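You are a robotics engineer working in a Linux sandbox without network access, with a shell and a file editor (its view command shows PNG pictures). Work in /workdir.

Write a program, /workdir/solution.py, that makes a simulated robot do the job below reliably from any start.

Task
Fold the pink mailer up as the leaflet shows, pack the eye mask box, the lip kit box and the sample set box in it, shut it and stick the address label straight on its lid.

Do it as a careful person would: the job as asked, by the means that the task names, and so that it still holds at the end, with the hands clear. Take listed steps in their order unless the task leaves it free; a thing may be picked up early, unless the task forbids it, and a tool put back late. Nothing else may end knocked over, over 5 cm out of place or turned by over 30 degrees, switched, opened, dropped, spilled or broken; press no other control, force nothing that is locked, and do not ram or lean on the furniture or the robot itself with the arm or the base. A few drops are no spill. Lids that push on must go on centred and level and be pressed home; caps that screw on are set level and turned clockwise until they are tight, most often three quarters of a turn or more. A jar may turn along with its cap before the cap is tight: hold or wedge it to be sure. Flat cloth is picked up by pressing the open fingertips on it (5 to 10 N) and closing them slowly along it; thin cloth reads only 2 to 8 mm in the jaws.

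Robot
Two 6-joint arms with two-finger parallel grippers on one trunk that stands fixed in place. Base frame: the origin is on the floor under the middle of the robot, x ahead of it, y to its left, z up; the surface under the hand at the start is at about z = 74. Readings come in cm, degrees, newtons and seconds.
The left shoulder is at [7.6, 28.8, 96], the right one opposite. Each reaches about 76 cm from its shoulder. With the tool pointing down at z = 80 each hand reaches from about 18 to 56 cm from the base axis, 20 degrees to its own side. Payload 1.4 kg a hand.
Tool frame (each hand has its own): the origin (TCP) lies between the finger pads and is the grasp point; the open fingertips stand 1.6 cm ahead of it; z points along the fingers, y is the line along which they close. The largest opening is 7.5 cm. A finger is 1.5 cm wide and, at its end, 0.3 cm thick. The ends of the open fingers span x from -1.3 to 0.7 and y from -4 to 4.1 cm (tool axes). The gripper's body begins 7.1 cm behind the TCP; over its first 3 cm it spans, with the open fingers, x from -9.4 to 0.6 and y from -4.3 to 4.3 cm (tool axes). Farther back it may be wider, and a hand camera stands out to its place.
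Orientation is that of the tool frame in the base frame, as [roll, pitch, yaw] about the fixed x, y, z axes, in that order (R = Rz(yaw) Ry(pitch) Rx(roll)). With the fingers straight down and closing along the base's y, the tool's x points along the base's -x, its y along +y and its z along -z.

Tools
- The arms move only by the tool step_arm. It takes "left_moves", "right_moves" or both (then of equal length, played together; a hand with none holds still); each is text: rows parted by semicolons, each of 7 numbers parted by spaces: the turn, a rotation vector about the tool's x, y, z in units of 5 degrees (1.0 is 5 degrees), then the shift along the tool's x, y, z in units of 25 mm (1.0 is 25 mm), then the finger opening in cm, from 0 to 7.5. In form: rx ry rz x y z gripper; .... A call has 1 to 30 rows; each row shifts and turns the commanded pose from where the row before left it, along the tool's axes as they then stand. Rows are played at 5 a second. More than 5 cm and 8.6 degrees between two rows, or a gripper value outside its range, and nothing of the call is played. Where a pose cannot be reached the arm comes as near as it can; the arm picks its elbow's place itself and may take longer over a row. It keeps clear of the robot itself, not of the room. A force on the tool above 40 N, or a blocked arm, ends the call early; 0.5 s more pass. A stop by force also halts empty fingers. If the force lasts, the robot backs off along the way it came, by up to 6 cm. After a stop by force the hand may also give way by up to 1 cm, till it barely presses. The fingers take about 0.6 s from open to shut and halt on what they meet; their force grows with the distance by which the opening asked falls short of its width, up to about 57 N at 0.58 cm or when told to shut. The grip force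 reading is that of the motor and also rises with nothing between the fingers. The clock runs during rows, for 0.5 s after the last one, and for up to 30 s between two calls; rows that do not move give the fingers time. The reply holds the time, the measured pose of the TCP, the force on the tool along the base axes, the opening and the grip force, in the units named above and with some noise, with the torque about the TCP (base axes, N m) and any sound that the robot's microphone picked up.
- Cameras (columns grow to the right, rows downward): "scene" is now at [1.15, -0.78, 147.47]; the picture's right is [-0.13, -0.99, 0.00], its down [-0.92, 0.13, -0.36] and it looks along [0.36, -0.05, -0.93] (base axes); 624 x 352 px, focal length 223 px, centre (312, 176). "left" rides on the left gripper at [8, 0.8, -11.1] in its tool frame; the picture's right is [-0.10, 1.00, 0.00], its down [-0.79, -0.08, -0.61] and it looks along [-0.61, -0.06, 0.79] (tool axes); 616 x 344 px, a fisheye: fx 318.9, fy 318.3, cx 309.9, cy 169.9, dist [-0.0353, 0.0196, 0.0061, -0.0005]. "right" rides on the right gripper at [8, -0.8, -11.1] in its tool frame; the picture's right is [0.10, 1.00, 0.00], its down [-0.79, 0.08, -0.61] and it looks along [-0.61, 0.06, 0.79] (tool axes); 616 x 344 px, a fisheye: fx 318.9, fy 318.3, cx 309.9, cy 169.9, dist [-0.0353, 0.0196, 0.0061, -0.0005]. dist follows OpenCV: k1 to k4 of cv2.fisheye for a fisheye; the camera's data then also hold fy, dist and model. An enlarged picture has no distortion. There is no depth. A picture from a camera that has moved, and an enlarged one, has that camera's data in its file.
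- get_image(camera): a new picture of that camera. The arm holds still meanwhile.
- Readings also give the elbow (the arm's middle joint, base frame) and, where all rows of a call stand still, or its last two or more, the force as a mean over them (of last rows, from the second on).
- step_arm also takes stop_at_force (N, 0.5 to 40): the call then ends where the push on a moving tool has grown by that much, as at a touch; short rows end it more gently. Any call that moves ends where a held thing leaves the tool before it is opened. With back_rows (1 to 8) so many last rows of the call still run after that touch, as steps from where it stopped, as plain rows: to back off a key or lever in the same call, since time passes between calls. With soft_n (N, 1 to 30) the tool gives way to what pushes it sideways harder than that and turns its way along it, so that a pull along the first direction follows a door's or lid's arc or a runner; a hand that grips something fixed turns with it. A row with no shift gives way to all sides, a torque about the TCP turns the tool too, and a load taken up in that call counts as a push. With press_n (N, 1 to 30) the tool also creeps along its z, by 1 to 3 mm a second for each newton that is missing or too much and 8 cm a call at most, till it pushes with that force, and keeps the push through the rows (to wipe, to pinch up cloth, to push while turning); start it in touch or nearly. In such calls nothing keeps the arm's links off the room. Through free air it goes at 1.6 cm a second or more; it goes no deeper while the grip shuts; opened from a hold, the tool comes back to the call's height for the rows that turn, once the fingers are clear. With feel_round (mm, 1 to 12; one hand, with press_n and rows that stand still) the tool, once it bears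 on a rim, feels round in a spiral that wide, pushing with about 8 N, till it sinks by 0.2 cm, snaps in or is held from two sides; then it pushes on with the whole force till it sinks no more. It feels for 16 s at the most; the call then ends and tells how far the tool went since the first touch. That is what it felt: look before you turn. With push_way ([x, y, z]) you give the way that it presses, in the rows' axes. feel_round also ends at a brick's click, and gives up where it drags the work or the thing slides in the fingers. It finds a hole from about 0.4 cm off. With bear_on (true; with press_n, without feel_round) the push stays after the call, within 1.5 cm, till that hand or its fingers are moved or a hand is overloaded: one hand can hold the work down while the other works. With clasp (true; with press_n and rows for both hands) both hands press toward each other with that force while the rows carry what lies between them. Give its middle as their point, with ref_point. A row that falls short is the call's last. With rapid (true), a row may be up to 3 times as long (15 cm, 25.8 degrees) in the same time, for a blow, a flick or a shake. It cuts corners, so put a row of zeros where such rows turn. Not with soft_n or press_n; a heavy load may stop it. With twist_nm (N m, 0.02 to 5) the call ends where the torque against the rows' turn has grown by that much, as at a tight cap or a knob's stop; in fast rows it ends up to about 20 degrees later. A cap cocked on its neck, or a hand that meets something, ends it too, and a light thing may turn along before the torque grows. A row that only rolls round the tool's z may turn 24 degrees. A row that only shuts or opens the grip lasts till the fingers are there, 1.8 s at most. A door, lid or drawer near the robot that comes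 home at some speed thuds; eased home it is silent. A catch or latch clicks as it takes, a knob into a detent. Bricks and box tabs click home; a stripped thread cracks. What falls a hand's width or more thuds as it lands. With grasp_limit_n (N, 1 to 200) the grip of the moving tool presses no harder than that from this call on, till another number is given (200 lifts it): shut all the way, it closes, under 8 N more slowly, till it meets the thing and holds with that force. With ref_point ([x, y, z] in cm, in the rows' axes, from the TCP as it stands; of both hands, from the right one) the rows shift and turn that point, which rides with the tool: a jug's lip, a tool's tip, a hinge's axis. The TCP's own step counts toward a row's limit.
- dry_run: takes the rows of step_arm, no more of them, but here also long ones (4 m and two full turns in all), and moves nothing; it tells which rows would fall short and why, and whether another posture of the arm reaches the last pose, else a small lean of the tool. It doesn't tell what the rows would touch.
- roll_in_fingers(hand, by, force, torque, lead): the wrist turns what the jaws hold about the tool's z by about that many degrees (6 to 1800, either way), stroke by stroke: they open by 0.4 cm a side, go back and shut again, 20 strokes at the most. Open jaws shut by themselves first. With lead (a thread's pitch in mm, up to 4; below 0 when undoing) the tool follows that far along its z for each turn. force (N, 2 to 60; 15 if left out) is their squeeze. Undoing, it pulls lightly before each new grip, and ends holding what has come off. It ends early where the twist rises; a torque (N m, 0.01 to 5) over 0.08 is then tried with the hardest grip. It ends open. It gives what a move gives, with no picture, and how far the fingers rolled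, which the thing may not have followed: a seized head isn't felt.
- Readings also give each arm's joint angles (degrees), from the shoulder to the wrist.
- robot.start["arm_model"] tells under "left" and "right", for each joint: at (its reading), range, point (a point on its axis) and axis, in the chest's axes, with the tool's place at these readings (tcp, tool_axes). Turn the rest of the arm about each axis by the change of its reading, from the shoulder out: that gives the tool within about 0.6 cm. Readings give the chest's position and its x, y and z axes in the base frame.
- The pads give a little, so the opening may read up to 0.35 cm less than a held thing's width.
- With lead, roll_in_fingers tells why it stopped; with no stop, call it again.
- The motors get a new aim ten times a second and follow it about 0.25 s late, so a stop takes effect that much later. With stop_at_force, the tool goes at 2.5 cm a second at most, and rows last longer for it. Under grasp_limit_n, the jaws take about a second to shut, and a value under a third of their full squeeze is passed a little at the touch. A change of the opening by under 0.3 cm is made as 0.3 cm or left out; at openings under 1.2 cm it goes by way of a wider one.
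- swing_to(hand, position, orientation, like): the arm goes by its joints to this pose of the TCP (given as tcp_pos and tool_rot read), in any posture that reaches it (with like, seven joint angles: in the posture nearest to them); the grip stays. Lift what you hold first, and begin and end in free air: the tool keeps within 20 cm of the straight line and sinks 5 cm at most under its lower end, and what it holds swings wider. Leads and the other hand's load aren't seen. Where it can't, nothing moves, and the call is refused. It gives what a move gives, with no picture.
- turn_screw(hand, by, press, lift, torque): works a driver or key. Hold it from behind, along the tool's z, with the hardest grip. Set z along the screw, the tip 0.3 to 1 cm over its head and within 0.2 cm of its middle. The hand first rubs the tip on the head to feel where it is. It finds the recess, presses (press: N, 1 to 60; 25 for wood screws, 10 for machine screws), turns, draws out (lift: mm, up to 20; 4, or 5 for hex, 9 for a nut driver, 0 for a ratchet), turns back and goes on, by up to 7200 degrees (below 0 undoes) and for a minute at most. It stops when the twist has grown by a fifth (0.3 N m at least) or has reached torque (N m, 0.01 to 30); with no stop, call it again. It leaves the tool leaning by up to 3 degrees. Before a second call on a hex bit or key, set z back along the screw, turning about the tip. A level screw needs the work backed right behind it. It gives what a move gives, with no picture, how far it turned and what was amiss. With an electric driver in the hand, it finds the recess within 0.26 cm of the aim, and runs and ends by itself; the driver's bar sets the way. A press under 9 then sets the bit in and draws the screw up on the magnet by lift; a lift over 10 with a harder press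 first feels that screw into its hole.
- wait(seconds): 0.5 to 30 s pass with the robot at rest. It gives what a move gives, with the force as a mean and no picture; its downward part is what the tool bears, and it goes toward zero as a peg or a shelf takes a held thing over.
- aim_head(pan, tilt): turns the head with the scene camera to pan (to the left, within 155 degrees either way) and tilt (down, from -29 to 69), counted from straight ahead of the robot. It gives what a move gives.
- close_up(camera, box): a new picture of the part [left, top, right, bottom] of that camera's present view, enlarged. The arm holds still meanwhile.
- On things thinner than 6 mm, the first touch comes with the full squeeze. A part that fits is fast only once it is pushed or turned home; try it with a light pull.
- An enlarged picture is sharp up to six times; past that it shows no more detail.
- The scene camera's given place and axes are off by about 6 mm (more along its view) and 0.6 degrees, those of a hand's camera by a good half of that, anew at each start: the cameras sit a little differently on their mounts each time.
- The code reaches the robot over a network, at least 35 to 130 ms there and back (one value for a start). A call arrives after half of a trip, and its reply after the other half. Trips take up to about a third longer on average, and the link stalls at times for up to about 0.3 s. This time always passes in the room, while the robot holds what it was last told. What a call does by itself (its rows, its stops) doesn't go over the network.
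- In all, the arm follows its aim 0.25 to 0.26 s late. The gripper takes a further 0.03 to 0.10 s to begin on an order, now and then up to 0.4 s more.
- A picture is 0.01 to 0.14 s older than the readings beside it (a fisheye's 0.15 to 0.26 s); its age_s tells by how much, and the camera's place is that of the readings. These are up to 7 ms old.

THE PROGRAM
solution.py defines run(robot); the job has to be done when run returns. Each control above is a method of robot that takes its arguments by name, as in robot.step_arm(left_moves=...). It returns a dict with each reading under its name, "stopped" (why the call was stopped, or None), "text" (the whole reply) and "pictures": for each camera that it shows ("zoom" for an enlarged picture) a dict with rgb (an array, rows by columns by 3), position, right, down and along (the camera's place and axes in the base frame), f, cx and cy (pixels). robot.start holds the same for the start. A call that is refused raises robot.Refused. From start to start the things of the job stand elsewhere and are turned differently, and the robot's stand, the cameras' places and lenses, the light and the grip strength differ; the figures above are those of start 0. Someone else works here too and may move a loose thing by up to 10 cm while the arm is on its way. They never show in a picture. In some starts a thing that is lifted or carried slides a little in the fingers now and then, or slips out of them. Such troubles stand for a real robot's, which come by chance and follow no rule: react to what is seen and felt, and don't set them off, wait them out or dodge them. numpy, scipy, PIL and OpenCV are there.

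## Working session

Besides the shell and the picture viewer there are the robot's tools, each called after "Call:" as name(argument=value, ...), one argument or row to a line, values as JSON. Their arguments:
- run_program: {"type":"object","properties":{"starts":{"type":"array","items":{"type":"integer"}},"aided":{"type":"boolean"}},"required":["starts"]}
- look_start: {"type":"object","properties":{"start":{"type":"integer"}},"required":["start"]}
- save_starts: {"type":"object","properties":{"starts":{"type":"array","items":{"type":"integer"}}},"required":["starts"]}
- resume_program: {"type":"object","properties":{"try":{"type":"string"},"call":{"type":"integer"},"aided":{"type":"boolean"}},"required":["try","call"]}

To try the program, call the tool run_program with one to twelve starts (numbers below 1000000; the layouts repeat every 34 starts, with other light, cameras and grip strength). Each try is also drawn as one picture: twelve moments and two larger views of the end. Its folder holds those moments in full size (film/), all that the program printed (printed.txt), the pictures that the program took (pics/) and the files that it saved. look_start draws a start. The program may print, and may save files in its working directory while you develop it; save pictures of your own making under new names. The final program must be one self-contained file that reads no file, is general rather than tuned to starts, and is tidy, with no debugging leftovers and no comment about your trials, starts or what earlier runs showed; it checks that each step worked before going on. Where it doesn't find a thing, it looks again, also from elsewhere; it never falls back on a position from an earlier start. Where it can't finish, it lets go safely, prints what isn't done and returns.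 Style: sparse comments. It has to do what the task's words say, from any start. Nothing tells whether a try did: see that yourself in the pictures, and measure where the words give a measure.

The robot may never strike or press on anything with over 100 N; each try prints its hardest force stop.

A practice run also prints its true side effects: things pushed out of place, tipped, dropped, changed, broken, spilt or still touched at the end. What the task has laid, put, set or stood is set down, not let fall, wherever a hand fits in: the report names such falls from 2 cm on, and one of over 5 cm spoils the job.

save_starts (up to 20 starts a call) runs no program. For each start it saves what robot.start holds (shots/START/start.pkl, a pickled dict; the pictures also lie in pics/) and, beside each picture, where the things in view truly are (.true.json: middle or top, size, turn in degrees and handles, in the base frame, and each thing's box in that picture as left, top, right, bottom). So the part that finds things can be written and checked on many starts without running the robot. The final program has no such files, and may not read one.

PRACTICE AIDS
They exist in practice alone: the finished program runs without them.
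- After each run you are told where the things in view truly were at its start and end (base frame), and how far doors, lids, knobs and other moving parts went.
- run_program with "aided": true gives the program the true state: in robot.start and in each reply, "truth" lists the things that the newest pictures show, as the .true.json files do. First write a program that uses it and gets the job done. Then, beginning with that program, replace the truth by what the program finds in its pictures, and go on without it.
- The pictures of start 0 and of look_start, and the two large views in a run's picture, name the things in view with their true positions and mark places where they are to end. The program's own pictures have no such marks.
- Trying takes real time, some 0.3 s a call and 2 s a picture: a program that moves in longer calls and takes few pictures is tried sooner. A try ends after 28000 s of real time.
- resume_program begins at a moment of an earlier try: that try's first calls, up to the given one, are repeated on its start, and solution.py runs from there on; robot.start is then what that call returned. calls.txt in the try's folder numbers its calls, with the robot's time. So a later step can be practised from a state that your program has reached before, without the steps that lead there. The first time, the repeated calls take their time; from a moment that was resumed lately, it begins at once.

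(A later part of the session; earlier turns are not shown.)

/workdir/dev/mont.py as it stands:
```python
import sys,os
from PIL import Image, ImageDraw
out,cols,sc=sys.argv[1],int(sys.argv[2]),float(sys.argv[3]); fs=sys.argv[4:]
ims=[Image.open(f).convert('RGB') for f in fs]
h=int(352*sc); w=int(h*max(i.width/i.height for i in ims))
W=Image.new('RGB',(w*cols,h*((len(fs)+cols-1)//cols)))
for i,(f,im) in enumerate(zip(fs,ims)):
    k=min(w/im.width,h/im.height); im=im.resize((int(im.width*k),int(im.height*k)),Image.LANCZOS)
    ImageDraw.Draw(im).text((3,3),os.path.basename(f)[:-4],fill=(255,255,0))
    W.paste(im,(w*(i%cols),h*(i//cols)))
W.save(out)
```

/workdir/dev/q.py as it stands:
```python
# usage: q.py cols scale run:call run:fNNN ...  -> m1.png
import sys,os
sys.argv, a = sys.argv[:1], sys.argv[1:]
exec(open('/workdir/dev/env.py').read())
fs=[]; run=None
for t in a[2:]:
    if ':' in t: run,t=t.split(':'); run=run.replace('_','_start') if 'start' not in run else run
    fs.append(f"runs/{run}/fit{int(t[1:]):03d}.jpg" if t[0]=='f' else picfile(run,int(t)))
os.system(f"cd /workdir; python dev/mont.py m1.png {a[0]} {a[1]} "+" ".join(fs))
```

Call:
run_program(
  starts=[340002,68003,510004,7485,204007,34008,850009,13610,680011,27212,442013],
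)

```text
start 340002: the program ran to its end; ended at 674 s after 304 calls; force stops 0; side effects: none; picture: runs/123_start340002/film.png
truly, at the start (base frame, cm): pink mailer middle [37.9, -0.3, 74.1], turned -75.0 degrees; eye mask box middle [31.5, -22.7, 74.8], turned -128.0 degrees; pink mailer inside top [38.3, -0.2, 74.3], turned -75.0 degrees; lip kit box middle [46.2, -30.4, 74.8], turned -76.0 degrees; sample set box middle [66.7, -17.3, 74.8], turned 161.0 degrees; address label middle [47.0, 41.1, 81.5], turned -82.0 degrees; pink mailer left outer wall middle [34.7, 11.8, 74.1], turned to -0.0 degrees (shut 90.0, open 0.0); pink mailer left front ear middle [26.3, 8.7, 74.1], turned to -0.0 degrees (shut 90.0, open 0.0); pink mailer left wall top middle [33.8, 15.2, 74.1], turned to 0.0 degrees (shut 90.0, open 0.0); pink mailer left inner wall middle [33.0, 18.5, 74.1], turned to 0.0 degrees (shut 90.0, open 0.0); pink mailer front wall middle [29.2, -2.6, 74.1], turned to 0.0 degrees (shut 90.0, open 0.0); pink mailer left back ear middle [43.6, 13.2, 74.1], turned to 0.0 degrees (shut 90.0, open 0.0); pink mailer back wall middle [46.7, 2.0, 74.1], turned to -0.0 degrees (shut 90.0, open 0.0); pink mailer right front ear middle [32.2, -13.8, 74.1], turned to -0.0 degrees (shut 90.0, open 0.0); pink mailer right outer wall middle [41.1, -12.4, 74.1], turned to -0.0 degrees (shut 90.0, open 0.0); pink mailer left lid wing middle [52.6, 14.5, 74.1], turned to 0.0 degrees (shut 90.0, open 0.0)
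truly, at the end (base frame, cm): pink mailer middle [42.8, 6.5, 74.1], turned -82.0 degrees; address label middle [43.0, 4.7, 80.4], turned -82.0 degrees; label feeder middle [50.6, 41.6, 77.7], turned -82.0 degrees; pink mailer left wall top middle [41.6, 15.4, 80.5], turned to 83.6 degrees (shut 90.0, open 0.0); pink mailer left front ear middle [38.3, 15.0, 77.2], turned to 89.5 degrees (shut 90.0, open 0.0); pink mailer left outer wall middle [41.5, 15.7, 77.3], turned to 89.6 degrees (shut 90.0, open 0.0); pink mailer left inner wall middle [41.6, 15.0, 77.4], turned to 95.7 degrees (shut 90.0, open 0.0); pink mailer left lid wing middle [41.9, 14.1, 77.9], turned to 103.1 degrees (shut 90.0, open 0.0)
truly, parts that move: pink mailer left outer wall turns from 90 (shut) to 0 (open) degrees: -0 at the start, -0 to 90.4 on the way, 89.6 at the end; pink mailer left front ear turns from 90 (shut) to 0 (open) degrees: -0 at the start, -0 to 146.7 on the way, 89.5 at the end; pink mailer left wall top turns from 90 (shut) to 0 (open) degrees: 0 at the start, 0 to 99.2 on the way, 83.6 at the end; pink mailer left inner wall turns from 90 (shut) to 0 (open) degrees: 0 at the start, 0 to 110.7 on the way, 95.7 at the end; pink mailer front wall turns from 90 (shut) to 0 (open) degrees: 0 at the start, 0 to 89.6 on the way, 89.4 at the end; pink mailer left back ear turns from 90 (shut) to 0 (open) degrees: 0 at the start, -1 to 157.2 on the way, 89.5 at the end; pink mailer back wall turns from 90 (shut) to 0 (open) degrees: -0 at the start, -1.1 to 137.6 on the way, 90.9 at the end; pink mailer right front ear turns from 90 (shut) to 0 (open) degrees: -0 at the start, -0 to 172 on the way, 89.5 at the end
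The mailer is folded, packed, shut and labelled.

start 68003: the program ran to its end; ended at 895 s after 399 calls; force stops 0; side effects: none; picture: runs/123_start68003/film.png
truly, at the start (base frame, cm): pink mailer middle [41.5, 2.6, 74.1], turned 124.0 degrees; eye mask box middle [24.2, -31.2, 74.8], turned 8.0 degrees; pink mailer inside top [41.2, 2.4, 74.3], turned 124.0 degrees; lip kit box middle [45.0, -27.3, 74.8], turned -179.0 degrees; sample set box middle [55.2, -24.7, 74.8], turned -53.0 degrees; address label middle [29.7, 32.5, 81.5], turned -87.0 degrees; pink mailer right outer wall middle [34.6, 13.1, 74.1], turned to -0.0 degrees (shut 90.0, open 0.0); pink mailer right back ear middle [27.7, 7.4, 74.1], turned to 0.0 degrees (shut 90.0, open 0.0); pink mailer right wall top middle [32.7, 16.0, 74.1], turned to 0.0 degrees (shut 90.0, open 0.0); pink mailer right inner wall middle [30.8, 18.8, 74.1], turned to 0.0 degrees (shut 90.0, open 0.0); pink mailer back wall middle [34.0, -2.4, 74.1], turned to -0.0 degrees (shut 90.0, open 0.0); pink mailer right front ear middle [42.5, 17.3, 74.1], turned to -0.0 degrees (shut 90.0, open 0.0); pink mailer right lid wing middle [20.7, 1.5, 74.1], turned to 0.0 degrees (shut 90.0, open 0.0); pink mailer front wall middle [49.0, 7.6, 74.1], turned to 0.0 degrees (shut 90.0, open 0.0); pink mailer lid middle [26.6, -7.3, 74.1], turned to -0.0 degrees (shut 90.0, open 0.0); pink mailer left lid wing middle [32.3, -16.1, 74.1], turned to 0.0 degrees (shut 90.0, open 0.0)
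truly, at the end (base frame, cm): pink mailer middle [44.0, 6.5, 74.1], turned -81.0 degrees; address label middle [44.4, 4.9, 80.4], turned -81.0 degrees; label feeder middle [33.2, 32.7, 77.7], turned -87.0 degrees; mailer leaflet middle [58.5, 41.2, 87.3], turned -90.0 degrees; pink mailer left wall top middle [42.7, 15.4, 80.5], turned to 83.6 degrees (shut 90.0, open 0.0); pink mailer left front ear middle [39.4, 14.9, 77.2], turned to 89.5 degrees (shut 90.0, open 0.0); pink mailer left outer wall middle [42.6, 15.7, 77.3], turned to 89.6 degrees (shut 90.0, open 0.0); pink mailer left inner wall middle [42.7, 15.0, 77.4], turned to 95.7 degrees (shut 90.0, open 0.0); pink mailer left lid wing middle [43.0, 14.1, 77.9], turned to 103.1 degrees (shut 90.0, open 0.0)
truly, parts that move: pink mailer right outer wall turns from 90 (shut) to 0 (open) degrees: -0 at the start, -1.2 to 90.4 on the way, 89.6 at the end; pink mailer right back ear turns from 90 (shut) to 0 (open) degrees: 0 at the start, -1.3 to 156 on the way, 89.5 at the end; pink mailer right wall top turns from 90 (shut) to 0 (open) degrees: 0 at the start, 0 to 99 on the way, 80.5 at the end; pink mailer right inner wall turns from 90 (shut) to 0 (open) degrees: 0 at the start, 0 to 107.8 on the way, 98.8 at the end; pink mailer back wall turns from 90 (shut) to 0 (open) degrees: -0 at the start, -1.2 to 137.9 on the way, 90.8 at the end; pink mailer right front ear turns from 90 (shut) to 0 (open) degrees: -0 at the start, -0 to 172 on the way, 89.5 at the end; pink mailer right lid wing turns from 90 (shut) to 0 (open) degrees: 0 at the start, -22 to 172 on the way, 103.3 at the end; pink mailer front wall turns from 90 (shut) to 0 (open) degrees: 0 at the start, 0 to 90.2 on the way, 89.3 at the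 end
The mailer is folded, packed, shut and labelled.

start 510004: the program ran to its end; ended at 361 s after 181 calls; force stops 2, the hardest at 41 N; side effects: parcel right front ear is still touched; parcel left dust is still touched; picture: runs/123_start510004/film.png
truly, at the start (base frame, cm): pink mailer middle [36.6, -5.0, 74.1], turned -91.0 degrees; eye mask box middle [46.0, -43.1, 74.8], turned -52.0 degrees; pink mailer inside top [37.0, -5.0, 74.3], turned -91.0 degrees; lip kit box middle [29.1, -38.5, 74.8], turned -45.0 degrees; sample set box middle [51.3, -26.4, 74.8], turned 76.0 degrees; address label middle [39.3, 32.5, 81.5], turned -111.0 degrees; pink mailer right inner wall middle [36.3, -24.4, 74.1], turned to 0.0 degrees (shut 90.0, open 0.0); pink mailer left front ear middle [27.9, 6.7, 74.1], turned to -0.0 degrees (shut 90.0, open 0.0); pink mailer right wall top middle [36.4, -21.0, 74.1], turned to 0.0 degrees (shut 90.0, open 0.0); pink mailer front wall middle [27.6, -4.9, 74.1], turned to 0.0 degrees (shut 90.0, open 0.0); pink mailer right outer wall middle [36.4, -17.5, 74.1], turned to -0.0 degrees (shut 90.0, open 0.0); pink mailer left outer wall middle [36.9, 7.5, 74.1], turned to -0.0 degrees (shut 90.0, open 0.0); pink mailer left wall top middle [36.9, 11.0, 74.1], turned to 0.0 degrees (shut 90.0, open 0.0); pink mailer right back ear middle [45.4, -16.8, 74.1], turned to 0.0 degrees (shut 90.0, open 0.0); pink mailer right front ear middle [27.5, -16.5, 74.1], turned to -0.0 degrees (shut 90.0, open 0.0); pink mailer left inner wall middle [37.0, 14.4, 74.1], turned to 0.0 degrees (shut 90.0, open 0.0)
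truly, at the end (base frame, cm): pink mailer middle [20.2, -28.2, 74.3], turned -71.0 degrees; eye mask box middle [39.5, -45.2, 74.8], turned 0.0 degrees; pink mailer inside top [20.5, -28.1, 74.6], turned -71.0 degrees; lip kit box middle [52.0, -43.5, 74.8], turned 1.0 degrees; sample set box middle [49.4, -50.9, 74.8], turned 1.0 degrees; address label middle [39.3, 32.5, 81.5], turned -111.0 degrees; pink mailer right lid wing middle [24.0, -34.8, 90.6], turned to -12.4 degrees (shut 90.0, open 0.0); pink mailer tuck flap middle [17.0, -24.7, 96.1], turned to -0.3 degrees (shut 90.0, open 0.0); pink mailer right back ear middle [24.4, -35.3, 80.9], turned to 84.5 degrees (shut 90.0, open 0.0); pink mailer lid middle [20.3, -25.2, 88.3], turned to 1.4 degrees (shut 90.0, open 0.0); pink mailer right inner wall middle [26.3, -46.2, 78.1], turned to 0.6 degrees (shut 90.0, open 0.0); pink mailer right wall top middle [25.3, -43.0, 77.4], turned to 0.5 degrees (shut 90.0, open 0.0); pink mailer right outer wall middle [24.2, -39.8, 76.7], turned to -0.0 degrees (shut 90.0, open 0.0); pink mailer right front ear middle [16.7, -39.3, 76.8], turned to 75.5 degrees (shut 90.0, open 0.0); pink mailer back wall middle [23.7, -25.8, 80.1], turned to 79.5 degrees (shut 90.0, open 0.0); pink mailer left lid wing middle [17.0, -15.4, 86.3], turned to -1.5 degrees (shut 90.0, open 0.0)
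truly, parts that move: pink mailer right inner wall turns from 90 (shut) to 0 (open) degrees: 0 at the start, 0 to 1.1 on the way, 0.6 at the end; pink mailer left front ear turns from 90 (shut) to 0 (open) degrees: -0 at the start, -0 to 1.4 on the way, 1.1 at the end; pink mailer right wall top turns from 90 (shut) to 0 (open) degrees: 0 at the start, 0 to 1.3 on the way, 0.5 at the end; pink mailer front wall turns from 90 (shut) to 0 (open) degrees: 0 at the start, 0 to 89.9 on the way, 51.7 at the end; pink mailer right outer wall turns from 90 (shut) to 0 (open) degrees: -0 at the start, -4 to 0.7 on the way, -0 at the end; pink mailer left outer wall turns from 90 (shut) to 0 (open) degrees: -0 at the start, -0.2 to 2.1 on the way, -0 at the end; pink mailer left wall top turns from 90 (shut) to 0 (open) degrees: 0 at the start, 0 to 1.1 on the way, 0.9 at the end; pink mailer right back ear turns from 90 (shut) to 0 (open) degrees: 0 at the start, 0 to 142.4 on the way, 84.5 at the end
Stopped: the left hand cannot reach [60. 49. 84.]. Not done: fold the mailer, pack the boxes, shut the lid, stick on the label.

start 7485: the program ran to its end; ended at 648 s after 288 calls; force stops 0; side effects: none; picture: runs/123_start7485/film.png
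truly, at the start (base frame, cm): pink mailer middle [33.0, -2.2, 74.1], turned -109.0 degrees; eye mask box middle [24.2, -36.3, 74.8], turned 22.0 degrees; pink mailer inside top [33.3, -2.3, 74.3], turned -109.0 degrees; lip kit box middle [36.4, -29.7, 74.8], turned -155.0 degrees; sample set box middle [53.1, -34.4, 74.8], turned -57.0 degrees; address label middle [30.9, 36.2, 81.5], turned -103.0 degrees; pink mailer front wall middle [24.4, 0.7, 74.1], turned to 0.0 degrees (shut 90.0, open 0.0); pink mailer right inner wall middle [26.7, -20.6, 74.1], turned to 0.0 degrees (shut 90.0, open 0.0); pink mailer left front ear middle [28.2, 11.7, 74.1], turned to -0.0 degrees (shut 90.0, open 0.0); pink mailer right wall top middle [27.8, -17.3, 74.1], turned to 0.0 degrees (shut 90.0, open 0.0); pink mailer right back ear middle [37.7, -16.1, 74.1], turned to 0.0 degrees (shut 90.0, open 0.0); pink mailer right outer wall middle [29.0, -14.0, 74.1], turned to -0.0 degrees (shut 90.0, open 0.0); pink mailer left outer wall middle [37.0, 9.7, 74.1], turned to -0.0 degrees (shut 90.0, open 0.0); pink mailer left wall top middle [38.1, 13.0, 74.1], turned to 0.0 degrees (shut 90.0, open 0.0); pink mailer right lid wing middle [46.6, -17.9, 74.1], turned to 0.0 degrees (shut 90.0, open 0.0); pink mailer left inner wall middle [39.2, 16.2, 74.1], turned to 0.0 degrees (shut 90.0, open 0.0)
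truly, at the end (base frame, cm): pink mailer middle [42.7, -2.5, 74.1], turned -97.0 degrees; address label middle [42.2, -4.4, 80.4], turned -97.0 degrees; label feeder middle [34.3, 35.3, 77.7], turned -103.0 degrees; mailer leaflet middle [58.9, 33.3, 87.3], turned -87.0 degrees; pink mailer right wall top middle [41.6, -11.4, 80.5], turned to 83.0 degrees (shut 90.0, open 0.0); pink mailer right front ear middle [38.3, -11.0, 77.2], turned to 89.5 degrees (shut 90.0, open 0.0); pink mailer right outer wall middle [41.5, -11.8, 77.3], turned to 89.6 degrees (shut 90.0, open 0.0); pink mailer right inner wall middle [41.6, -11.1, 77.4], turned to 96.3 degrees (shut 90.0, open 0.0); pink mailer right lid wing middle [41.8, -10.1, 77.9], turned to 103.0 degrees (shut 90.0, open 0.0)
truly, parts that move: pink mailer front wall turns from 90 (shut) to 0 (open) degrees: 0 at the start, 0 to 89.6 on the way, 89.4 at the end; pink mailer right inner wall turns from 90 (shut) to 0 (open) degrees: 0 at the start, 0 to 103.8 on the way, 96.3 at the end; pink mailer left front ear turns from 90 (shut) to 0 (open) degrees: -0 at the start, -0 to 154.8 on the way, 89.8 at the end; pink mailer right wall top turns from 90 (shut) to 0 (open) degrees: 0 at the start, 0 to 99.2 on the way, 83 at the end; pink mailer right back ear turns from 90 (shut) to 0 (open) degrees: 0 at the start, -1.1 to 154.3 on the way, 89.5 at the end; pink mailer right outer wall turns from 90 (shut) to 0 (open) degrees: -0 at the start, -0 to 90.4 on the way, 89.6 at the end; pink mailer left outer wall turns from 90 (shut) to 0 (open) degrees: -0 at the start, -0 to 90.4 on the way, 89.6 at the end; pink mailer left wall top turns from 90 (shut) to 0 (open) degrees: 0 at the start, 0 to 98.3 on the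 way, 83.8 at the end
The mailer is folded, packed, shut and labelled.

start 204007: the program ran to its end; ended at 669 s after 290 calls; force stops 0; side effects: none; picture: runs/123_start204007/film.png
truly, at the start (base frame, cm): pink mailer middle [31.3, 10.9, 74.1], turned -86.0 degrees; eye mask box middle [51.9, -9.0, 74.8], turned -11.0 degrees; pink mailer inside top [31.7, 10.9, 74.3], turned -86.0 degrees; lip kit box middle [30.5, -30.5, 74.8], turned -5.0 degrees; sample set box middle [45.9, -24.3, 74.8], turned -78.0 degrees; address label middle [39.5, 49.3, 81.5], turned -55.0 degrees; pink mailer front wall middle [22.3, 10.2, 74.1], turned to 0.0 degrees (shut 90.0, open 0.0); pink mailer left outer wall middle [30.4, 23.3, 74.1], turned to -0.0 degrees (shut 90.0, open 0.0); pink mailer back wall middle [40.3, 11.5, 74.1], turned to -0.0 degrees (shut 90.0, open 0.0); pink mailer left front ear middle [21.6, 21.8, 74.1], turned to -0.0 degrees (shut 90.0, open 0.0); pink mailer left wall top middle [30.2, 26.8, 74.1], turned to 0.0 degrees (shut 90.0, open 0.0); pink mailer left back ear middle [39.4, 23.1, 74.1], turned to 0.0 degrees (shut 90.0, open 0.0); pink mailer left inner wall middle [29.9, 30.2, 74.1], turned to 0.0 degrees (shut 90.0, open 0.0); pink mailer right outer wall middle [32.1, -1.6, 74.1], turned to -0.0 degrees (shut 90.0, open 0.0); pink mailer right front ear middle [23.2, -1.4, 74.1], turned to -0.0 degrees (shut 90.0, open 0.0); pink mailer right back ear middle [41.0, -0.1, 74.1], turned to 0.0 degrees (shut 90.0, open 0.0)
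truly, at the end (base frame, cm): pink mailer middle [43.3, 7.0, 74.1], turned -80.0 degrees; address label middle [43.9, 4.8, 80.4], turned -79.0 degrees; label feeder middle [42.4, 51.3, 77.7], turned -55.0 degrees; pink mailer left wall top middle [41.7, 15.9, 80.5], turned to 82.2 degrees (shut 90.0, open 0.0); pink mailer left outer wall middle [41.6, 16.2, 77.3], turned to 89.6 degrees (shut 90.0, open 0.0); pink mailer left inner wall middle [41.8, 15.5, 77.4], turned to 97.1 degrees (shut 90.0, open 0.0); pink mailer left lid wing middle [42.0, 14.6, 77.9], turned to 103.1 degrees (shut 90.0, open 0.0); mailer leaflet middle [62.8, 52.1, 87.3], turned -89.0 degrees
truly, parts that move: pink mailer front wall turns from 90 (shut) to 0 (open) degrees: 0 at the start, 0 to 89.5 on the way, 89.3 at the end; pink mailer left outer wall turns from 90 (shut) to 0 (open) degrees: -0 at the start, -0 to 90.5 on the way, 89.6 at the end; pink mailer back wall turns from 90 (shut) to 0 (open) degrees: -0 at the start, -1 to 136.8 on the way, 91.1 at the end; pink mailer left front ear turns from 90 (shut) to 0 (open) degrees: -0 at the start, -0 to 163.4 on the way, 89.5 at the end; pink mailer left wall top turns from 90 (shut) to 0 (open) degrees: 0 at the start, 0 to 97.4 on the way, 82.2 at the end; pink mailer left back ear turns from 90 (shut) to 0 (open) degrees: 0 at the start, -1.2 to 167.6 on the way, 89.5 at the end; pink mailer left inner wall turns from 90 (shut) to 0 (open) degrees: 0 at the start, 0 to 105.4 on the way, 97.1 at the end; pink mailer right outer wall turns from 90 (shut) to 0 (open) degrees: -0 at the start, -3.6 to 90.4 on the way, 89.6 at the end
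The mailer is folded, packed, shut and labelled.

start 34008: the program ran to its end; ended at 697 s after 303 calls; force stops 0; side effects: none; picture: runs/123_start34008/film.png
truly, at the start (base frame, cm): pink mailer middle [46.8, -4.7, 74.1], turned -7.0 degrees; eye mask box middle [30.7, -37.2, 74.8], turned -133.0 degrees; pink mailer inside top [46.9, -4.3, 74.3], turned -7.0 degrees; lip kit box middle [44.8, -32.1, 74.8], turned 125.0 degrees; sample set box middle [34.8, -22.2, 74.8], turned 162.0 degrees; address label middle [37.2, 43.9, 81.5], turned -91.0 degrees; pink mailer left back ear middle [36.3, 5.5, 74.1], turned to 0.0 degrees (shut 90.0, open 0.0); pink mailer left inner wall middle [27.6, -2.4, 74.1], turned to 0.0 degrees (shut 90.0, open 0.0); pink mailer left front ear middle [34.3, -12.2, 74.1], turned to -0.0 degrees (shut 90.0, open 0.0); pink mailer left wall top middle [31.0, -2.8, 74.1], turned to 0.0 degrees (shut 90.0, open 0.0); pink mailer left outer wall middle [34.4, -3.2, 74.1], turned to -0.0 degrees (shut 90.0, open 0.0); pink mailer left lid wing middle [38.5, 14.4, 74.1], turned to 0.0 degrees (shut 90.0, open 0.0); pink mailer front wall middle [45.8, -13.6, 74.1], turned to 0.0 degrees (shut 90.0, open 0.0); pink mailer back wall middle [47.9, 4.3, 74.1], turned to -0.0 degrees (shut 90.0, open 0.0); pink mailer lid middle [48.9, 13.2, 74.1], turned to -0.0 degrees (shut 90.0, open 0.0); pink mailer right front ear middle [57.4, -14.9, 74.1], turned to -0.0 degrees (shut 90.0, open 0.0)
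truly, at the end (base frame, cm): pink mailer middle [47.7, -0.2, 74.1], turned -99.0 degrees; address label middle [47.3, -2.1, 80.4], turned -99.0 degrees; label feeder middle [40.7, 43.8, 77.7], turned -91.0 degrees; mailer leaflet middle [62.2, 46.7, 87.3], turned -88.0 degrees; pink mailer right wall top middle [46.3, -9.1, 80.5], turned to 82.6 degrees (shut 90.0, open 0.0)
truly, parts that move: pink mailer left back ear turns from 90 (shut) to 0 (open) degrees: 0 at the start, -0.6 to 163.7 on the way, 90 at the end; pink mailer left inner wall turns from 90 (shut) to 0 (open) degrees: 0 at the start, 0 to 105.7 on the way, 97.3 at the end; pink mailer left front ear turns from 90 (shut) to 0 (open) degrees: -0 at the start, -0 to 159.8 on the way, 89.9 at the end; pink mailer left wall top turns from 90 (shut) to 0 (open) degrees: 0 at the start, 0 to 98.7 on the way, 82 at the end; pink mailer left outer wall turns from 90 (shut) to 0 (open) degrees: -0 at the start, -0 to 90.4 on the way, 89.6 at the end; pink mailer left lid wing turns from 90 (shut) to 0 (open) degrees: 0 at the start, -1.3 to 172 on the way, 103 at the end; pink mailer front wall turns from 90 (shut) to 0 (open) degrees: 0 at the start, 0 to 89.5 on the way, 89.4 at the end; pink mailer back wall turns from 90 (shut) to 0 (open) degrees: -0 at the start, -0.9 to 137.7 on the way, 91 at the end
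The mailer is folded, packed, shut and labelled.

start 850009: the program ran to its end; ended at 662 s after 287 calls; force stops 0; side effects: none; picture: runs/123_start850009/film.png
truly, at the start (base frame, cm): pink mailer middle [43.9, 5.1, 74.1], turned -77.0 degrees; eye mask box middle [36.2, -18.3, 74.8], turned 75.0 degrees; pink mailer inside top [44.3, 5.2, 74.3], turned -77.0 degrees; lip kit box middle [49.4, -34.8, 74.8], turned 86.0 degrees; sample set box middle [58.5, -29.7, 74.8], turned 117.0 degrees; address label middle [43.5, 49.9, 81.5], turned -95.0 degrees; pink mailer left front ear middle [32.6, 14.5, 74.1], turned to -0.0 degrees (shut 90.0, open 0.0); pink mailer right front ear middle [37.7, -8.2, 74.1], turned to -0.0 degrees (shut 90.0, open 0.0); pink mailer front wall middle [35.1, 3.1, 74.1], turned to 0.0 degrees (shut 90.0, open 0.0); pink mailer left outer wall middle [41.1, 17.3, 74.1], turned to -0.0 degrees (shut 90.0, open 0.0); pink mailer right inner wall middle [48.1, -13.9, 74.1], turned to 0.0 degrees (shut 90.0, open 0.0); pink mailer left wall top middle [40.4, 20.7, 74.1], turned to 0.0 degrees (shut 90.0, open 0.0); pink mailer right wall top middle [47.4, -10.5, 74.1], turned to 0.0 degrees (shut 90.0, open 0.0); pink mailer right outer wall middle [46.6, -7.1, 74.1], turned to -0.0 degrees (shut 90.0, open 0.0); pink mailer left inner wall middle [39.6, 24.0, 74.1], turned to 0.0 degrees (shut 90.0, open 0.0); pink mailer left back ear middle [50.0, 18.4, 74.1], turned to 0.0 degrees (shut 90.0, open 0.0)
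truly, at the end (base frame, cm): pink mailer middle [46.8, 0.1, 74.1], turned -98.0 degrees; address label middle [46.3, -2.1, 80.4], turned -98.0 degrees; label feeder middle [47.0, 49.5, 77.7], turned -95.0 degrees; pink mailer right wall top middle [45.6, -8.8, 80.5], turned to 80.6 degrees (shut 90.0, open 0.0)
truly, parts that move: pink mailer left front ear turns from 90 (shut) to 0 (open) degrees: -0 at the start, -0 to 147.1 on the way, 89.5 at the end; pink mailer right front ear turns from 90 (shut) to 0 (open) degrees: -0 at the start, -0 to 172 on the way, 89.5 at the end; pink mailer front wall turns from 90 (shut) to 0 (open) degrees: 0 at the start, 0 to 90.2 on the way, 89.4 at the end; pink mailer left outer wall turns from 90 (shut) to 0 (open) degrees: -0 at the start, -0 to 90.4 on the way, 89.6 at the end; pink mailer right inner wall turns from 90 (shut) to 0 (open) degrees: 0 at the start, 0 to 107.4 on the way, 98.6 at the end; pink mailer left wall top turns from 90 (shut) to 0 (open) degrees: 0 at the start, 0 to 99.4 on the way, 85.2 at the end; pink mailer right wall top turns from 90 (shut) to 0 (open) degrees: 0 at the start, 0 to 99.3 on the way, 80.6 at the end; pink mailer right outer wall turns from 90 (shut) to 0 (open) degrees: -0 at the start, -3.5 to 90.4 on the way, 89.6 at the end
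The mailer is folded, packed, shut and labelled.

start 13610: the program ran to its end; ended at 511 s after 255 calls; force stops 0; side effects: none; picture: runs/123_start13610/film.png
truly, at the start (base frame, cm): pink mailer middle [34.0, 19.6, 74.1], turned -98.0 degrees; eye mask box middle [31.1, -13.4, 74.8], turned 109.0 degrees; pink mailer inside top [34.4, 19.6, 74.3], turned -98.0 degrees; lip kit box middle [32.4, -26.3, 74.8], turned -60.0 degrees; sample set box middle [54.7, -2.1, 74.8], turned 85.0 degrees; address label middle [34.7, 56.2, 81.5], turned -57.0 degrees; pink mailer front wall middle [25.1, 20.9, 74.1], turned to -0.0 degrees (shut 90.0, open 0.0); pink mailer left front ear middle [26.9, 32.4, 74.1], turned to -0.0 degrees (shut 90.0, open 0.0); pink mailer left outer wall middle [35.8, 32.0, 74.1], turned to -0.0 degrees (shut 90.0, open 0.0); pink mailer left wall top middle [36.3, 35.4, 74.1], turned to 0.0 degrees (shut 90.0, open 0.0); pink mailer back wall middle [42.9, 18.3, 74.1], turned to -0.0 degrees (shut 90.0, open 0.0); pink mailer right inner wall middle [31.1, 0.4, 74.1], turned to 0.0 degrees (shut 90.0, open 0.0); pink mailer left back ear middle [44.5, 29.8, 74.1], turned to 0.0 degrees (shut 90.0, open 0.0); pink mailer left inner wall middle [36.8, 38.8, 74.1], turned to 0.0 degrees (shut 90.0, open 0.0); pink mailer right wall top middle [31.6, 3.8, 74.1], turned to 0.0 degrees (shut 90.0, open 0.0); pink mailer right front ear middle [23.4, 9.4, 74.1], turned to -0.0 degrees (shut 90.0, open 0.0)
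truly, at the end (base frame, cm): pink mailer middle [38.8, -4.3, 74.2], turned -88.0 degrees; eye mask box middle [43.5, -33.3, 74.8], turned -180.0 degrees; pink mailer inside top [39.2, -4.3, 74.3], turned -88.0 degrees; lip kit box middle [31.3, -32.6, 74.8], turned 0.0 degrees; sample set box middle [54.2, -33.0, 74.8], turned 0.0 degrees; address label middle [34.7, 56.2, 81.5], turned -57.0 degrees; label feeder middle [37.7, 58.1, 77.7], turned -57.0 degrees; pink mailer right inner wall middle [39.3, -23.7, 74.2], turned to 0.7 degrees (shut 90.0, open 0.0); pink mailer right wall top middle [39.2, -20.3, 74.2], turned to 0.8 degrees (shut 90.0, open 0.0); pink mailer right front ear middle [33.4, -13.4, 78.1], turned to 90.9 degrees (shut 90.0, open 0.0); pink mailer right lid wing middle [47.3, -14.6, 86.0], turned to -1.3 degrees (shut 90.0, open 0.0); pink mailer left inner wall middle [38.3, 14.6, 76.0], turned to 0.1 degrees (shut 90.0, open 0.0); pink mailer right outer wall middle [39.1, -16.8, 74.1], turned to -0.0 degrees (shut 90.0, open 0.0); pink mailer right back ear middle [42.9, -13.3, 77.6], turned to 88.9 degrees (shut 90.0, open 0.0); pink mailer left wall top middle [38.3, 11.6, 74.3], turned to 29.2 degrees (shut 90.0, open 0.0); pink mailer left front ear middle [31.9, 6.7, 77.4], turned to 31.9 degrees (shut 90.0, open 0.0)
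truly, parts that move: pink mailer front wall turns from 90 (shut) to 0 (open) degrees: -0 at the start, -0 to 91.3 on the way, 52.9 at the end; pink mailer left front ear turns from 90 (shut) to 0 (open) degrees: -0 at the start, -0 to 78.3 on the way, 31.9 at the end; pink mailer left outer wall turns from 90 (shut) to 0 (open) degrees: -0 at the start, -0.7 to 2.9 on the way, 0 at the end; pink mailer left wall top turns from 90 (shut) to 0 (open) degrees: 0 at the start, 0 to 41.4 on the way, 29.2 at the end; pink mailer back wall turns from 90 (shut) to 0 (open) degrees: -0 at the start, -0.3 to 137.8 on the way, 79.8 at the end; pink mailer right inner wall turns from 90 (shut) to 0 (open) degrees: 0 at the start, 0 to 0.8 on the way, 0.7 at the end; pink mailer left back ear turns from 90 (shut) to 0 (open) degrees: 0 at the start, -1.2 to 159.4 on the way, 88.1 at the end; pink mailer left inner wall turns from 90 (shut) to 0 (open) degrees: 0 at the start, -0.4 to 14.2 on the way, 0.1 at the end
Stopped: the left wall did not click home. Not done: fold the mailer, pack the boxes, shut the lid, stick on the label.

start 680011: the program ran to its end; ended at 711 s after 314 calls; force stops 0; side effects: none; picture: runs/123_start680011/film.png
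truly, at the start (base frame, cm): pink mailer middle [31.9, 8.5, 74.1], turned -102.0 degrees; eye mask box middle [34.5, -26.3, 74.8], turned 163.0 degrees; pink mailer inside top [32.3, 8.5, 74.3], turned -102.0 degrees; lip kit box middle [38.7, -14.8, 74.8], turned -117.0 degrees; sample set box middle [58.4, -19.6, 74.8], turned -55.0 degrees; address label middle [25.1, 46.1, 81.5], turned -114.0 degrees; pink mailer right inner wall middle [27.8, -10.4, 74.1], turned to 0.0 degrees (shut 90.0, open 0.0); pink mailer right wall top middle [28.5, -7.1, 74.1], turned to 0.0 degrees (shut 90.0, open 0.0); pink mailer front wall middle [23.1, 10.4, 74.1], turned to 0.0 degrees (shut 90.0, open 0.0); pink mailer right outer wall middle [29.3, -3.7, 74.1], turned to -0.0 degrees (shut 90.0, open 0.0); pink mailer left outer wall middle [34.5, 20.8, 74.1], turned to -0.0 degrees (shut 90.0, open 0.0); pink mailer left front ear middle [25.6, 21.8, 74.1], turned to -0.0 degrees (shut 90.0, open 0.0); pink mailer right back ear middle [38.2, -4.7, 74.1], turned to 0.0 degrees (shut 90.0, open 0.0); pink mailer back wall middle [40.8, 6.6, 74.1], turned to -0.0 degrees (shut 90.0, open 0.0); pink mailer left wall top middle [35.3, 24.2, 74.1], turned to 0.0 degrees (shut 90.0, open 0.0); pink mailer left back ear middle [43.1, 18.0, 74.1], turned to 0.0 degrees (shut 90.0, open 0.0)
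truly, at the end (base frame, cm): pink mailer middle [46.1, -0.5, 74.1], turned -98.0 degrees; address label middle [45.7, -2.3, 80.4], turned -98.0 degrees; label feeder middle [28.4, 44.6, 77.7], turned -114.0 degrees; mailer leaflet middle [56.1, 46.1, 87.3], turned -93.0 degrees; pink mailer right wall top middle [44.8, -9.4, 80.5], turned to 80.6 degrees (shut 90.0, open 0.0)
truly, parts that move: pink mailer right inner wall turns from 90 (shut) to 0 (open) degrees: 0 at the start, 0 to 110.9 on the way, 98.7 at the end; pink mailer right wall top turns from 90 (shut) to 0 (open) degrees: 0 at the start, 0 to 99.2 on the way, 80.6 at the end; pink mailer front wall turns from 90 (shut) to 0 (open) degrees: 0 at the start, 0 to 89.5 on the way, 89.4 at the end; pink mailer right outer wall turns from 90 (shut) to 0 (open) degrees: -0 at the start, -1.9 to 90.4 on the way, 89.6 at the end; pink mailer left outer wall turns from 90 (shut) to 0 (open) degrees: -0 at the start, -0 to 90.4 on the way, 90.3 at the end; pink mailer left front ear turns from 90 (shut) to 0 (open) degrees: -0 at the start, -0 to 146.4 on the way, 89.9 at the end; pink mailer right back ear turns from 90 (shut) to 0 (open) degrees: 0 at the start, -0.4 to 148.3 on the way, 89.5 at the end; pink mailer back wall turns from 90 (shut) to 0 (open) degrees: -0 at the start, -1.1 to 137.6 on the way, 91 at the end
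The mailer is folded, packed, shut and labelled.

start 27212: the program ran to its end; ended at 774 s after 372 calls; force stops 0; side effects: none; picture: runs/123_start27212/film.png
truly, at the start (base frame, cm): pink mailer middle [38.6, 5.5, 74.1], turned -127.0 degrees; eye mask box middle [31.8, -35.0, 74.8], turned -57.0 degrees; pink mailer inside top [38.9, 5.2, 74.3], turned -127.0 degrees; lip kit box middle [45.5, -26.2, 74.8], turned 126.0 degrees; sample set box middle [32.3, -23.3, 74.8], turned -89.0 degrees; address label middle [23.9, 45.1, 81.5], turned -78.0 degrees; pink mailer front wall middle [31.4, 10.9, 74.1], turned to 0.0 degrees (shut 90.0, open 0.0); pink mailer left front ear middle [38.5, 20.1, 74.1], turned to -0.0 degrees (shut 90.0, open 0.0); pink mailer right front ear middle [24.5, 1.5, 74.1], turned to -0.0 degrees (shut 90.0, open 0.0); pink mailer left outer wall middle [46.1, 15.5, 74.1], turned to -0.0 degrees (shut 90.0, open 0.0); pink mailer right outer wall middle [31.1, -4.5, 74.1], turned to -0.0 degrees (shut 90.0, open 0.0); pink mailer left wall top middle [48.2, 18.2, 74.1], turned to 0.0 degrees (shut 90.0, open 0.0); pink mailer back wall middle [45.8, 0.0, 74.1], turned to -0.0 degrees (shut 90.0, open 0.0); pink mailer right wall top middle [29.0, -7.3, 74.1], turned to 0.0 degrees (shut 90.0, open 0.0); pink mailer left inner wall middle [50.3, 21.0, 74.1], turned to 0.0 degrees (shut 90.0, open 0.0); pink mailer left back ear middle [52.7, 9.4, 74.1], turned to 0.0 degrees (shut 90.0, open 0.0)
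truly, at the end (base frame, cm): pink mailer middle [46.9, 0.4, 74.1], turned -97.0 degrees; address label middle [46.6, -1.4, 80.4], turned -97.0 degrees; label feeder middle [27.3, 45.1, 77.7], turned -81.0 degrees; mailer leaflet middle [53.8, 51.1, 87.3], turned -88.0 degrees; pink mailer right wall top middle [45.9, -8.5, 80.5], turned to 81.3 degrees (shut 90.0, open 0.0)
truly, parts that move: pink mailer front wall turns from 90 (shut) to 0 (open) degrees: 0 at the start, 0 to 89.8 on the way, 89.3 at the end; pink mailer left front ear turns from 90 (shut) to 0 (open) degrees: -0 at the start, -0 to 160.9 on the way, 90.4 at the end; pink mailer right front ear turns from 90 (shut) to 0 (open) degrees: -0 at the start, -0 to 172 on the way, 89.6 at the end; pink mailer left outer wall turns from 90 (shut) to 0 (open) degrees: -0 at the start, -0 to 90.6 on the way, 90.4 at the end; pink mailer right outer wall turns from 90 (shut) to 0 (open) degrees: -0 at the start, -3.9 to 90.4 on the way, 89.6 at the end; pink mailer left wall top turns from 90 (shut) to 0 (open) degrees: 0 at the start, 0 to 98.9 on the way, 82 at the end; pink mailer back wall turns from 90 (shut) to 0 (open) degrees: -0 at the start, -1 to 137.4 on the way, 91.1 at the end; pink mailer right wall top turns from 90 (shut) to 0 (open) degrees: 0 at the start, 0 to 99.4 on the way, 81.3 at the end
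The mailer is folded, packed, shut and labelled.

start 442013: the program ran to its end; ended at 667 s after 278 calls; force stops 0; side effects: none; picture: runs/123_start442013/film.png
truly, at the start (base frame, cm): pink mailer middle [41.2, 1.5, 74.1], turned -96.0 degrees; eye mask box middle [37.9, -34.9, 74.8], turned 92.0 degrees; pink mailer inside top [41.6, 1.4, 74.3], turned -96.0 degrees; lip kit box middle [46.6, -30.1, 74.8], turned 76.0 degrees; sample set box middle [55.6, -30.6, 74.8], turned -32.0 degrees; address label middle [40.5, 35.6, 81.5], turned -91.0 degrees; pink mailer left front ear middle [33.5, 14.0, 74.1], turned to -0.0 degrees (shut 90.0, open 0.0); pink mailer front wall middle [32.2, 2.4, 74.1], turned to 0.0 degrees (shut 90.0, open 0.0); pink mailer left outer wall middle [42.5, 13.9, 74.1], turned to -0.0 degrees (shut 90.0, open 0.0); pink mailer left wall top middle [42.9, 17.4, 74.1], turned to 0.0 degrees (shut 90.0, open 0.0); pink mailer right inner wall middle [39.1, -17.8, 74.1], turned to 0.0 degrees (shut 90.0, open 0.0); pink mailer left inner wall middle [43.2, 20.8, 74.1], turned to 0.0 degrees (shut 90.0, open 0.0); pink mailer right wall top middle [39.5, -14.4, 74.1], turned to 0.0 degrees (shut 90.0, open 0.0); pink mailer right front ear middle [31.1, -9.1, 74.1], turned to -0.0 degrees (shut 90.0, open 0.0); pink mailer right outer wall middle [39.8, -10.9, 74.1], turned to -0.0 degrees (shut 90.0, open 0.0); pink mailer left back ear middle [51.3, 12.1, 74.1], turned to 0.0 degrees (shut 90.0, open 0.0)
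truly, at the end (base frame, cm): pink mailer middle [42.8, 5.9, 74.1], turned -81.0 degrees; address label middle [43.4, 4.6, 80.4], turned -81.0 degrees; label feeder middle [44.1, 35.5, 77.7], turned -91.0 degrees; pink mailer left wall top middle [41.4, 14.8, 80.5], turned to 80.5 degrees (shut 90.0, open 0.0); pink mailer left outer wall middle [41.3, 15.1, 77.3], turned to 89.6 degrees (shut 90.0, open 0.0); pink mailer left inner wall middle [41.4, 14.4, 77.5], turned to 98.8 degrees (shut 90.0, open 0.0); pink mailer left lid wing middle [41.7, 13.5, 77.9], turned to 103.1 degrees (shut 90.0, open 0.0); mailer leaflet middle [62.1, 40.5, 87.3], turned -89.0 degrees
truly, parts that move: pink mailer left front ear turns from 90 (shut) to 0 (open) degrees: -0 at the start, -0 to 152.2 on the way, 89.5 at the end; pink mailer front wall turns from 90 (shut) to 0 (open) degrees: 0 at the start, 0 to 89.5 on the way, 89.4 at the end; pink mailer left outer wall turns from 90 (shut) to 0 (open) degrees: -0 at the start, -0 to 90.4 on the way, 89.6 at the end; pink mailer left wall top turns from 90 (shut) to 0 (open) degrees: 0 at the start, 0 to 91.1 on the way, 80.5 at the end; pink mailer right inner wall turns from 90 (shut) to 0 (open) degrees: 0 at the start, 0 to 104.4 on the way, 98.1 at the end; pink mailer left inner wall turns from 90 (shut) to 0 (open) degrees: 0 at the start, 0 to 106.6 on the way, 98.8 at the end; pink mailer right wall top turns from 90 (shut) to 0 (open) degrees: 0 at the start, 0 to 99.1 on the way, 81.2 at the end; pink mailer right front ear turns from 90 (shut) to 0 (open) degrees: -0 at the start, -0 to 172 on the way, 89.5 at the end
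The mailer is folded, packed, shut and labelled.
```

View /workdir/runs/123_start510004/film.png

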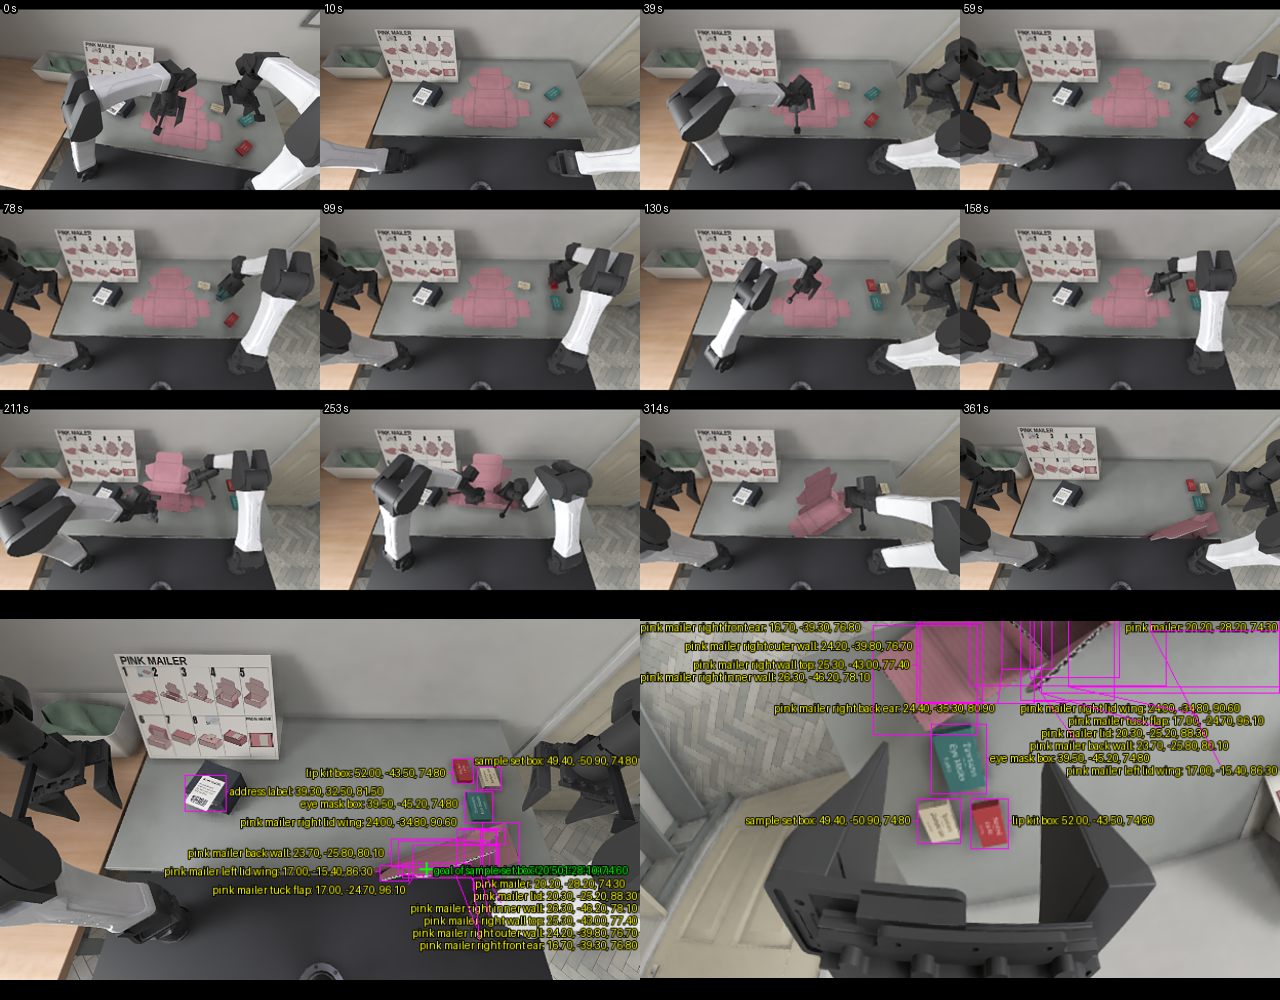

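```bash
cd /workdir && cat dev/env.py | head -60; awk '{printf "%s:%s:%s ", $1,$2,substr($4,1,5)}' runs/123_start510004/calls.txt | fold -w 4000 | tail -c 2100; echo; ls runs/123_start510004/pics | grep png | tr '\n' ' '
```

```text
import glob
for f in sorted(glob.glob('/workdir/src/[a-y]_*.py')): exec(compile(open(f).read(),f,'exec'))
exec(open('/workdir/dev/dbg.py').read())
def fresh(s=21): return Job(Fake(pickle.load(open(f'/workdir/shots/{s}/start.pkl','rb'))))
def picfile(run,n):
    calls=[int(l.split()[0]) for l in open(f'/workdir/runs/{run}/calls.txt') if l.split()[-1] in('get_image','close_up')]
    fs=[f for f in sorted(glob.glob(f'/workdir/runs/{run}/pics/*.png')) if '/000_' not in f]
    return dict(zip(calls[::-1],fs[::-1]))[n]
def pic(run,n):
    f=picfile(run,n); d=json.load(open(f[:-4]+'.json')); d['rgb']=cv2.imread(f)[:,:,::-1].copy(); return d
step_ 47:78.3:step_ 48:81.4:step_ 49:82.5:step_ 50:83.5:step_ 51:85.3:step_ 52:88.3:step_ 53:88.5:get_i 54:90.9:step_ 55:95.3:step_ 56:99.4:step_ 57:100.4:step_ 58:101.5:step_ 59:103.4:step_ 60:107.3:step_ 61:107.5:get_i 62:109.9:step_ 63:113.5:step_ 64:117.6:step_ 65:118.6:step_ 66:119.7:step_ 67:121.5:step_ 68:122.4:swing 69:125.0:step_ 70:125.2:close 71:130.2:step_ 72:133.7:step_ 73:133.8:close 74:134.0:get_i 75:136.7:step_ 76:139.2:step_ 77:140.8:step_ 78:144.3:step_ 79:145.9:step_ 80:147.2:step_ 81:149.3:step_ 82:151.1:step_ 83:157.7:step_ 84:159.8:step_ 85:159.9:close 86:163.7:step_ 87:170.4:step_ 88:171.2:step_ 89:196.9:wait 90:200.4:step_ 91:204.4:step_ 92:204.6:close 93:210.8:step_ 94:212.2:step_ 95:213.8:step_ 96:220.1:step_ 97:224.3:step_ 98:225.9:step_ 99:226.8:swing 100:230.8:step_ 101:231.9:step_ 102:233.7:step_ 103:233.8:close 104:236.0:step_ 105:239.5:step_ 106:242.6:step_ 107:253.2:wait 108:256.1:step_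 109:258.3:step_ 110:261.8:step_ 111:263.4:wait 112:266.7:step_ 113:269.2:step_ 114:269.3:close 115:273.6:step_ 116:275.4:step_ 117:277.3:step_ 118:278.3:step_ 119:280.2:step_ 120:280.3:close 121:282.3:step_ 122:283.5:step_ 123:284.4:step_ 124:285.2:step_ 125:286.5:step_ 126:289.1:step_ 127:291.1:step_ 128:291.2:close 129:292.6:step_ 130:292.8:close 131:294.2:step_ 132:294.3:close 133:296.1:step_ 134:296.2:close 135:297.5:step_ 136:297.6:close 137:299.4:step_ 138:301.3:step_ 139:302.1:swing 140:306.6:step_ 141:306.8:close 142:310.5:step_ 143:310.7:close 144:310.9:close 145:311.4:close 146:313.9:step_ 147:316.6:step_ 148:316.7:close 149:317.0:close 150:323.1:step_ 151:323.9:swing 152:324.8:step_ 153:325.6:swing 154:326.5:step_ 155:327.4:swing 156:328.3:step_ 157:329.1:swing 158:330.0:step_ 159:330.9:swing 160:331.7:step_ 161:332.6:swing 162:334.4:step_ 163:340.2:step_ 164:340.3:close 165:340.6:close 166:341.1:close 167:341.5:close 168:346.6:step_ 169:347.7:step_ 170:349.2:step_ 171:350.3:step_ 172:352.1:step_ 173:353.0:swing 174:353.9:swing 175:357.3:step_ 176:357.5:close 177:357.8:close 178:358.3:close 179:358.7:close 180:360.0:step_ 181:360.8:step_ 
000_left.png 000_right.png 000_scene.png 004_scene.png 005_zoom.png 006_zoom.png 007_zoom.png 008_zoom.png 009_zoom.png 010_zoom.png 011_zoom.png 012_scene.png 013_zoom.png 016_right.png 018_right.png 021_right.png 025_left.png 027_left.png 030_left.png 032_zoom.png 033_zoom.png 036_right.png 047_zoom.png 050_right.png 052_zoom.png 055_right.png 065_right.png 076_right.png 087_zoom.png 091_zoom.png 092_right.png 106_zoom.png 115_zoom.png 128_zoom.png 142_zoom.png 148_zoom.png 157_zoom.png 159_zoom.png 161_zoom.png 163_zoom.png 166_zoom.png 171_zoom.png 173_zoom.png 174_zoom.png 175_zoom.png 179_zoom.png 180_zoom.png 196_zoom.png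 197_zoom.png 198_zoom.png 199_zoom.png 209_zoom.png 210_zoom.png 211_zoom.png 212_zoom.png 
```

```bash
cd /workdir && python dev/q.py 3 0.75 123_510004:120 128 136 141 143 144 145 148 164
```

```text
(no output)
```

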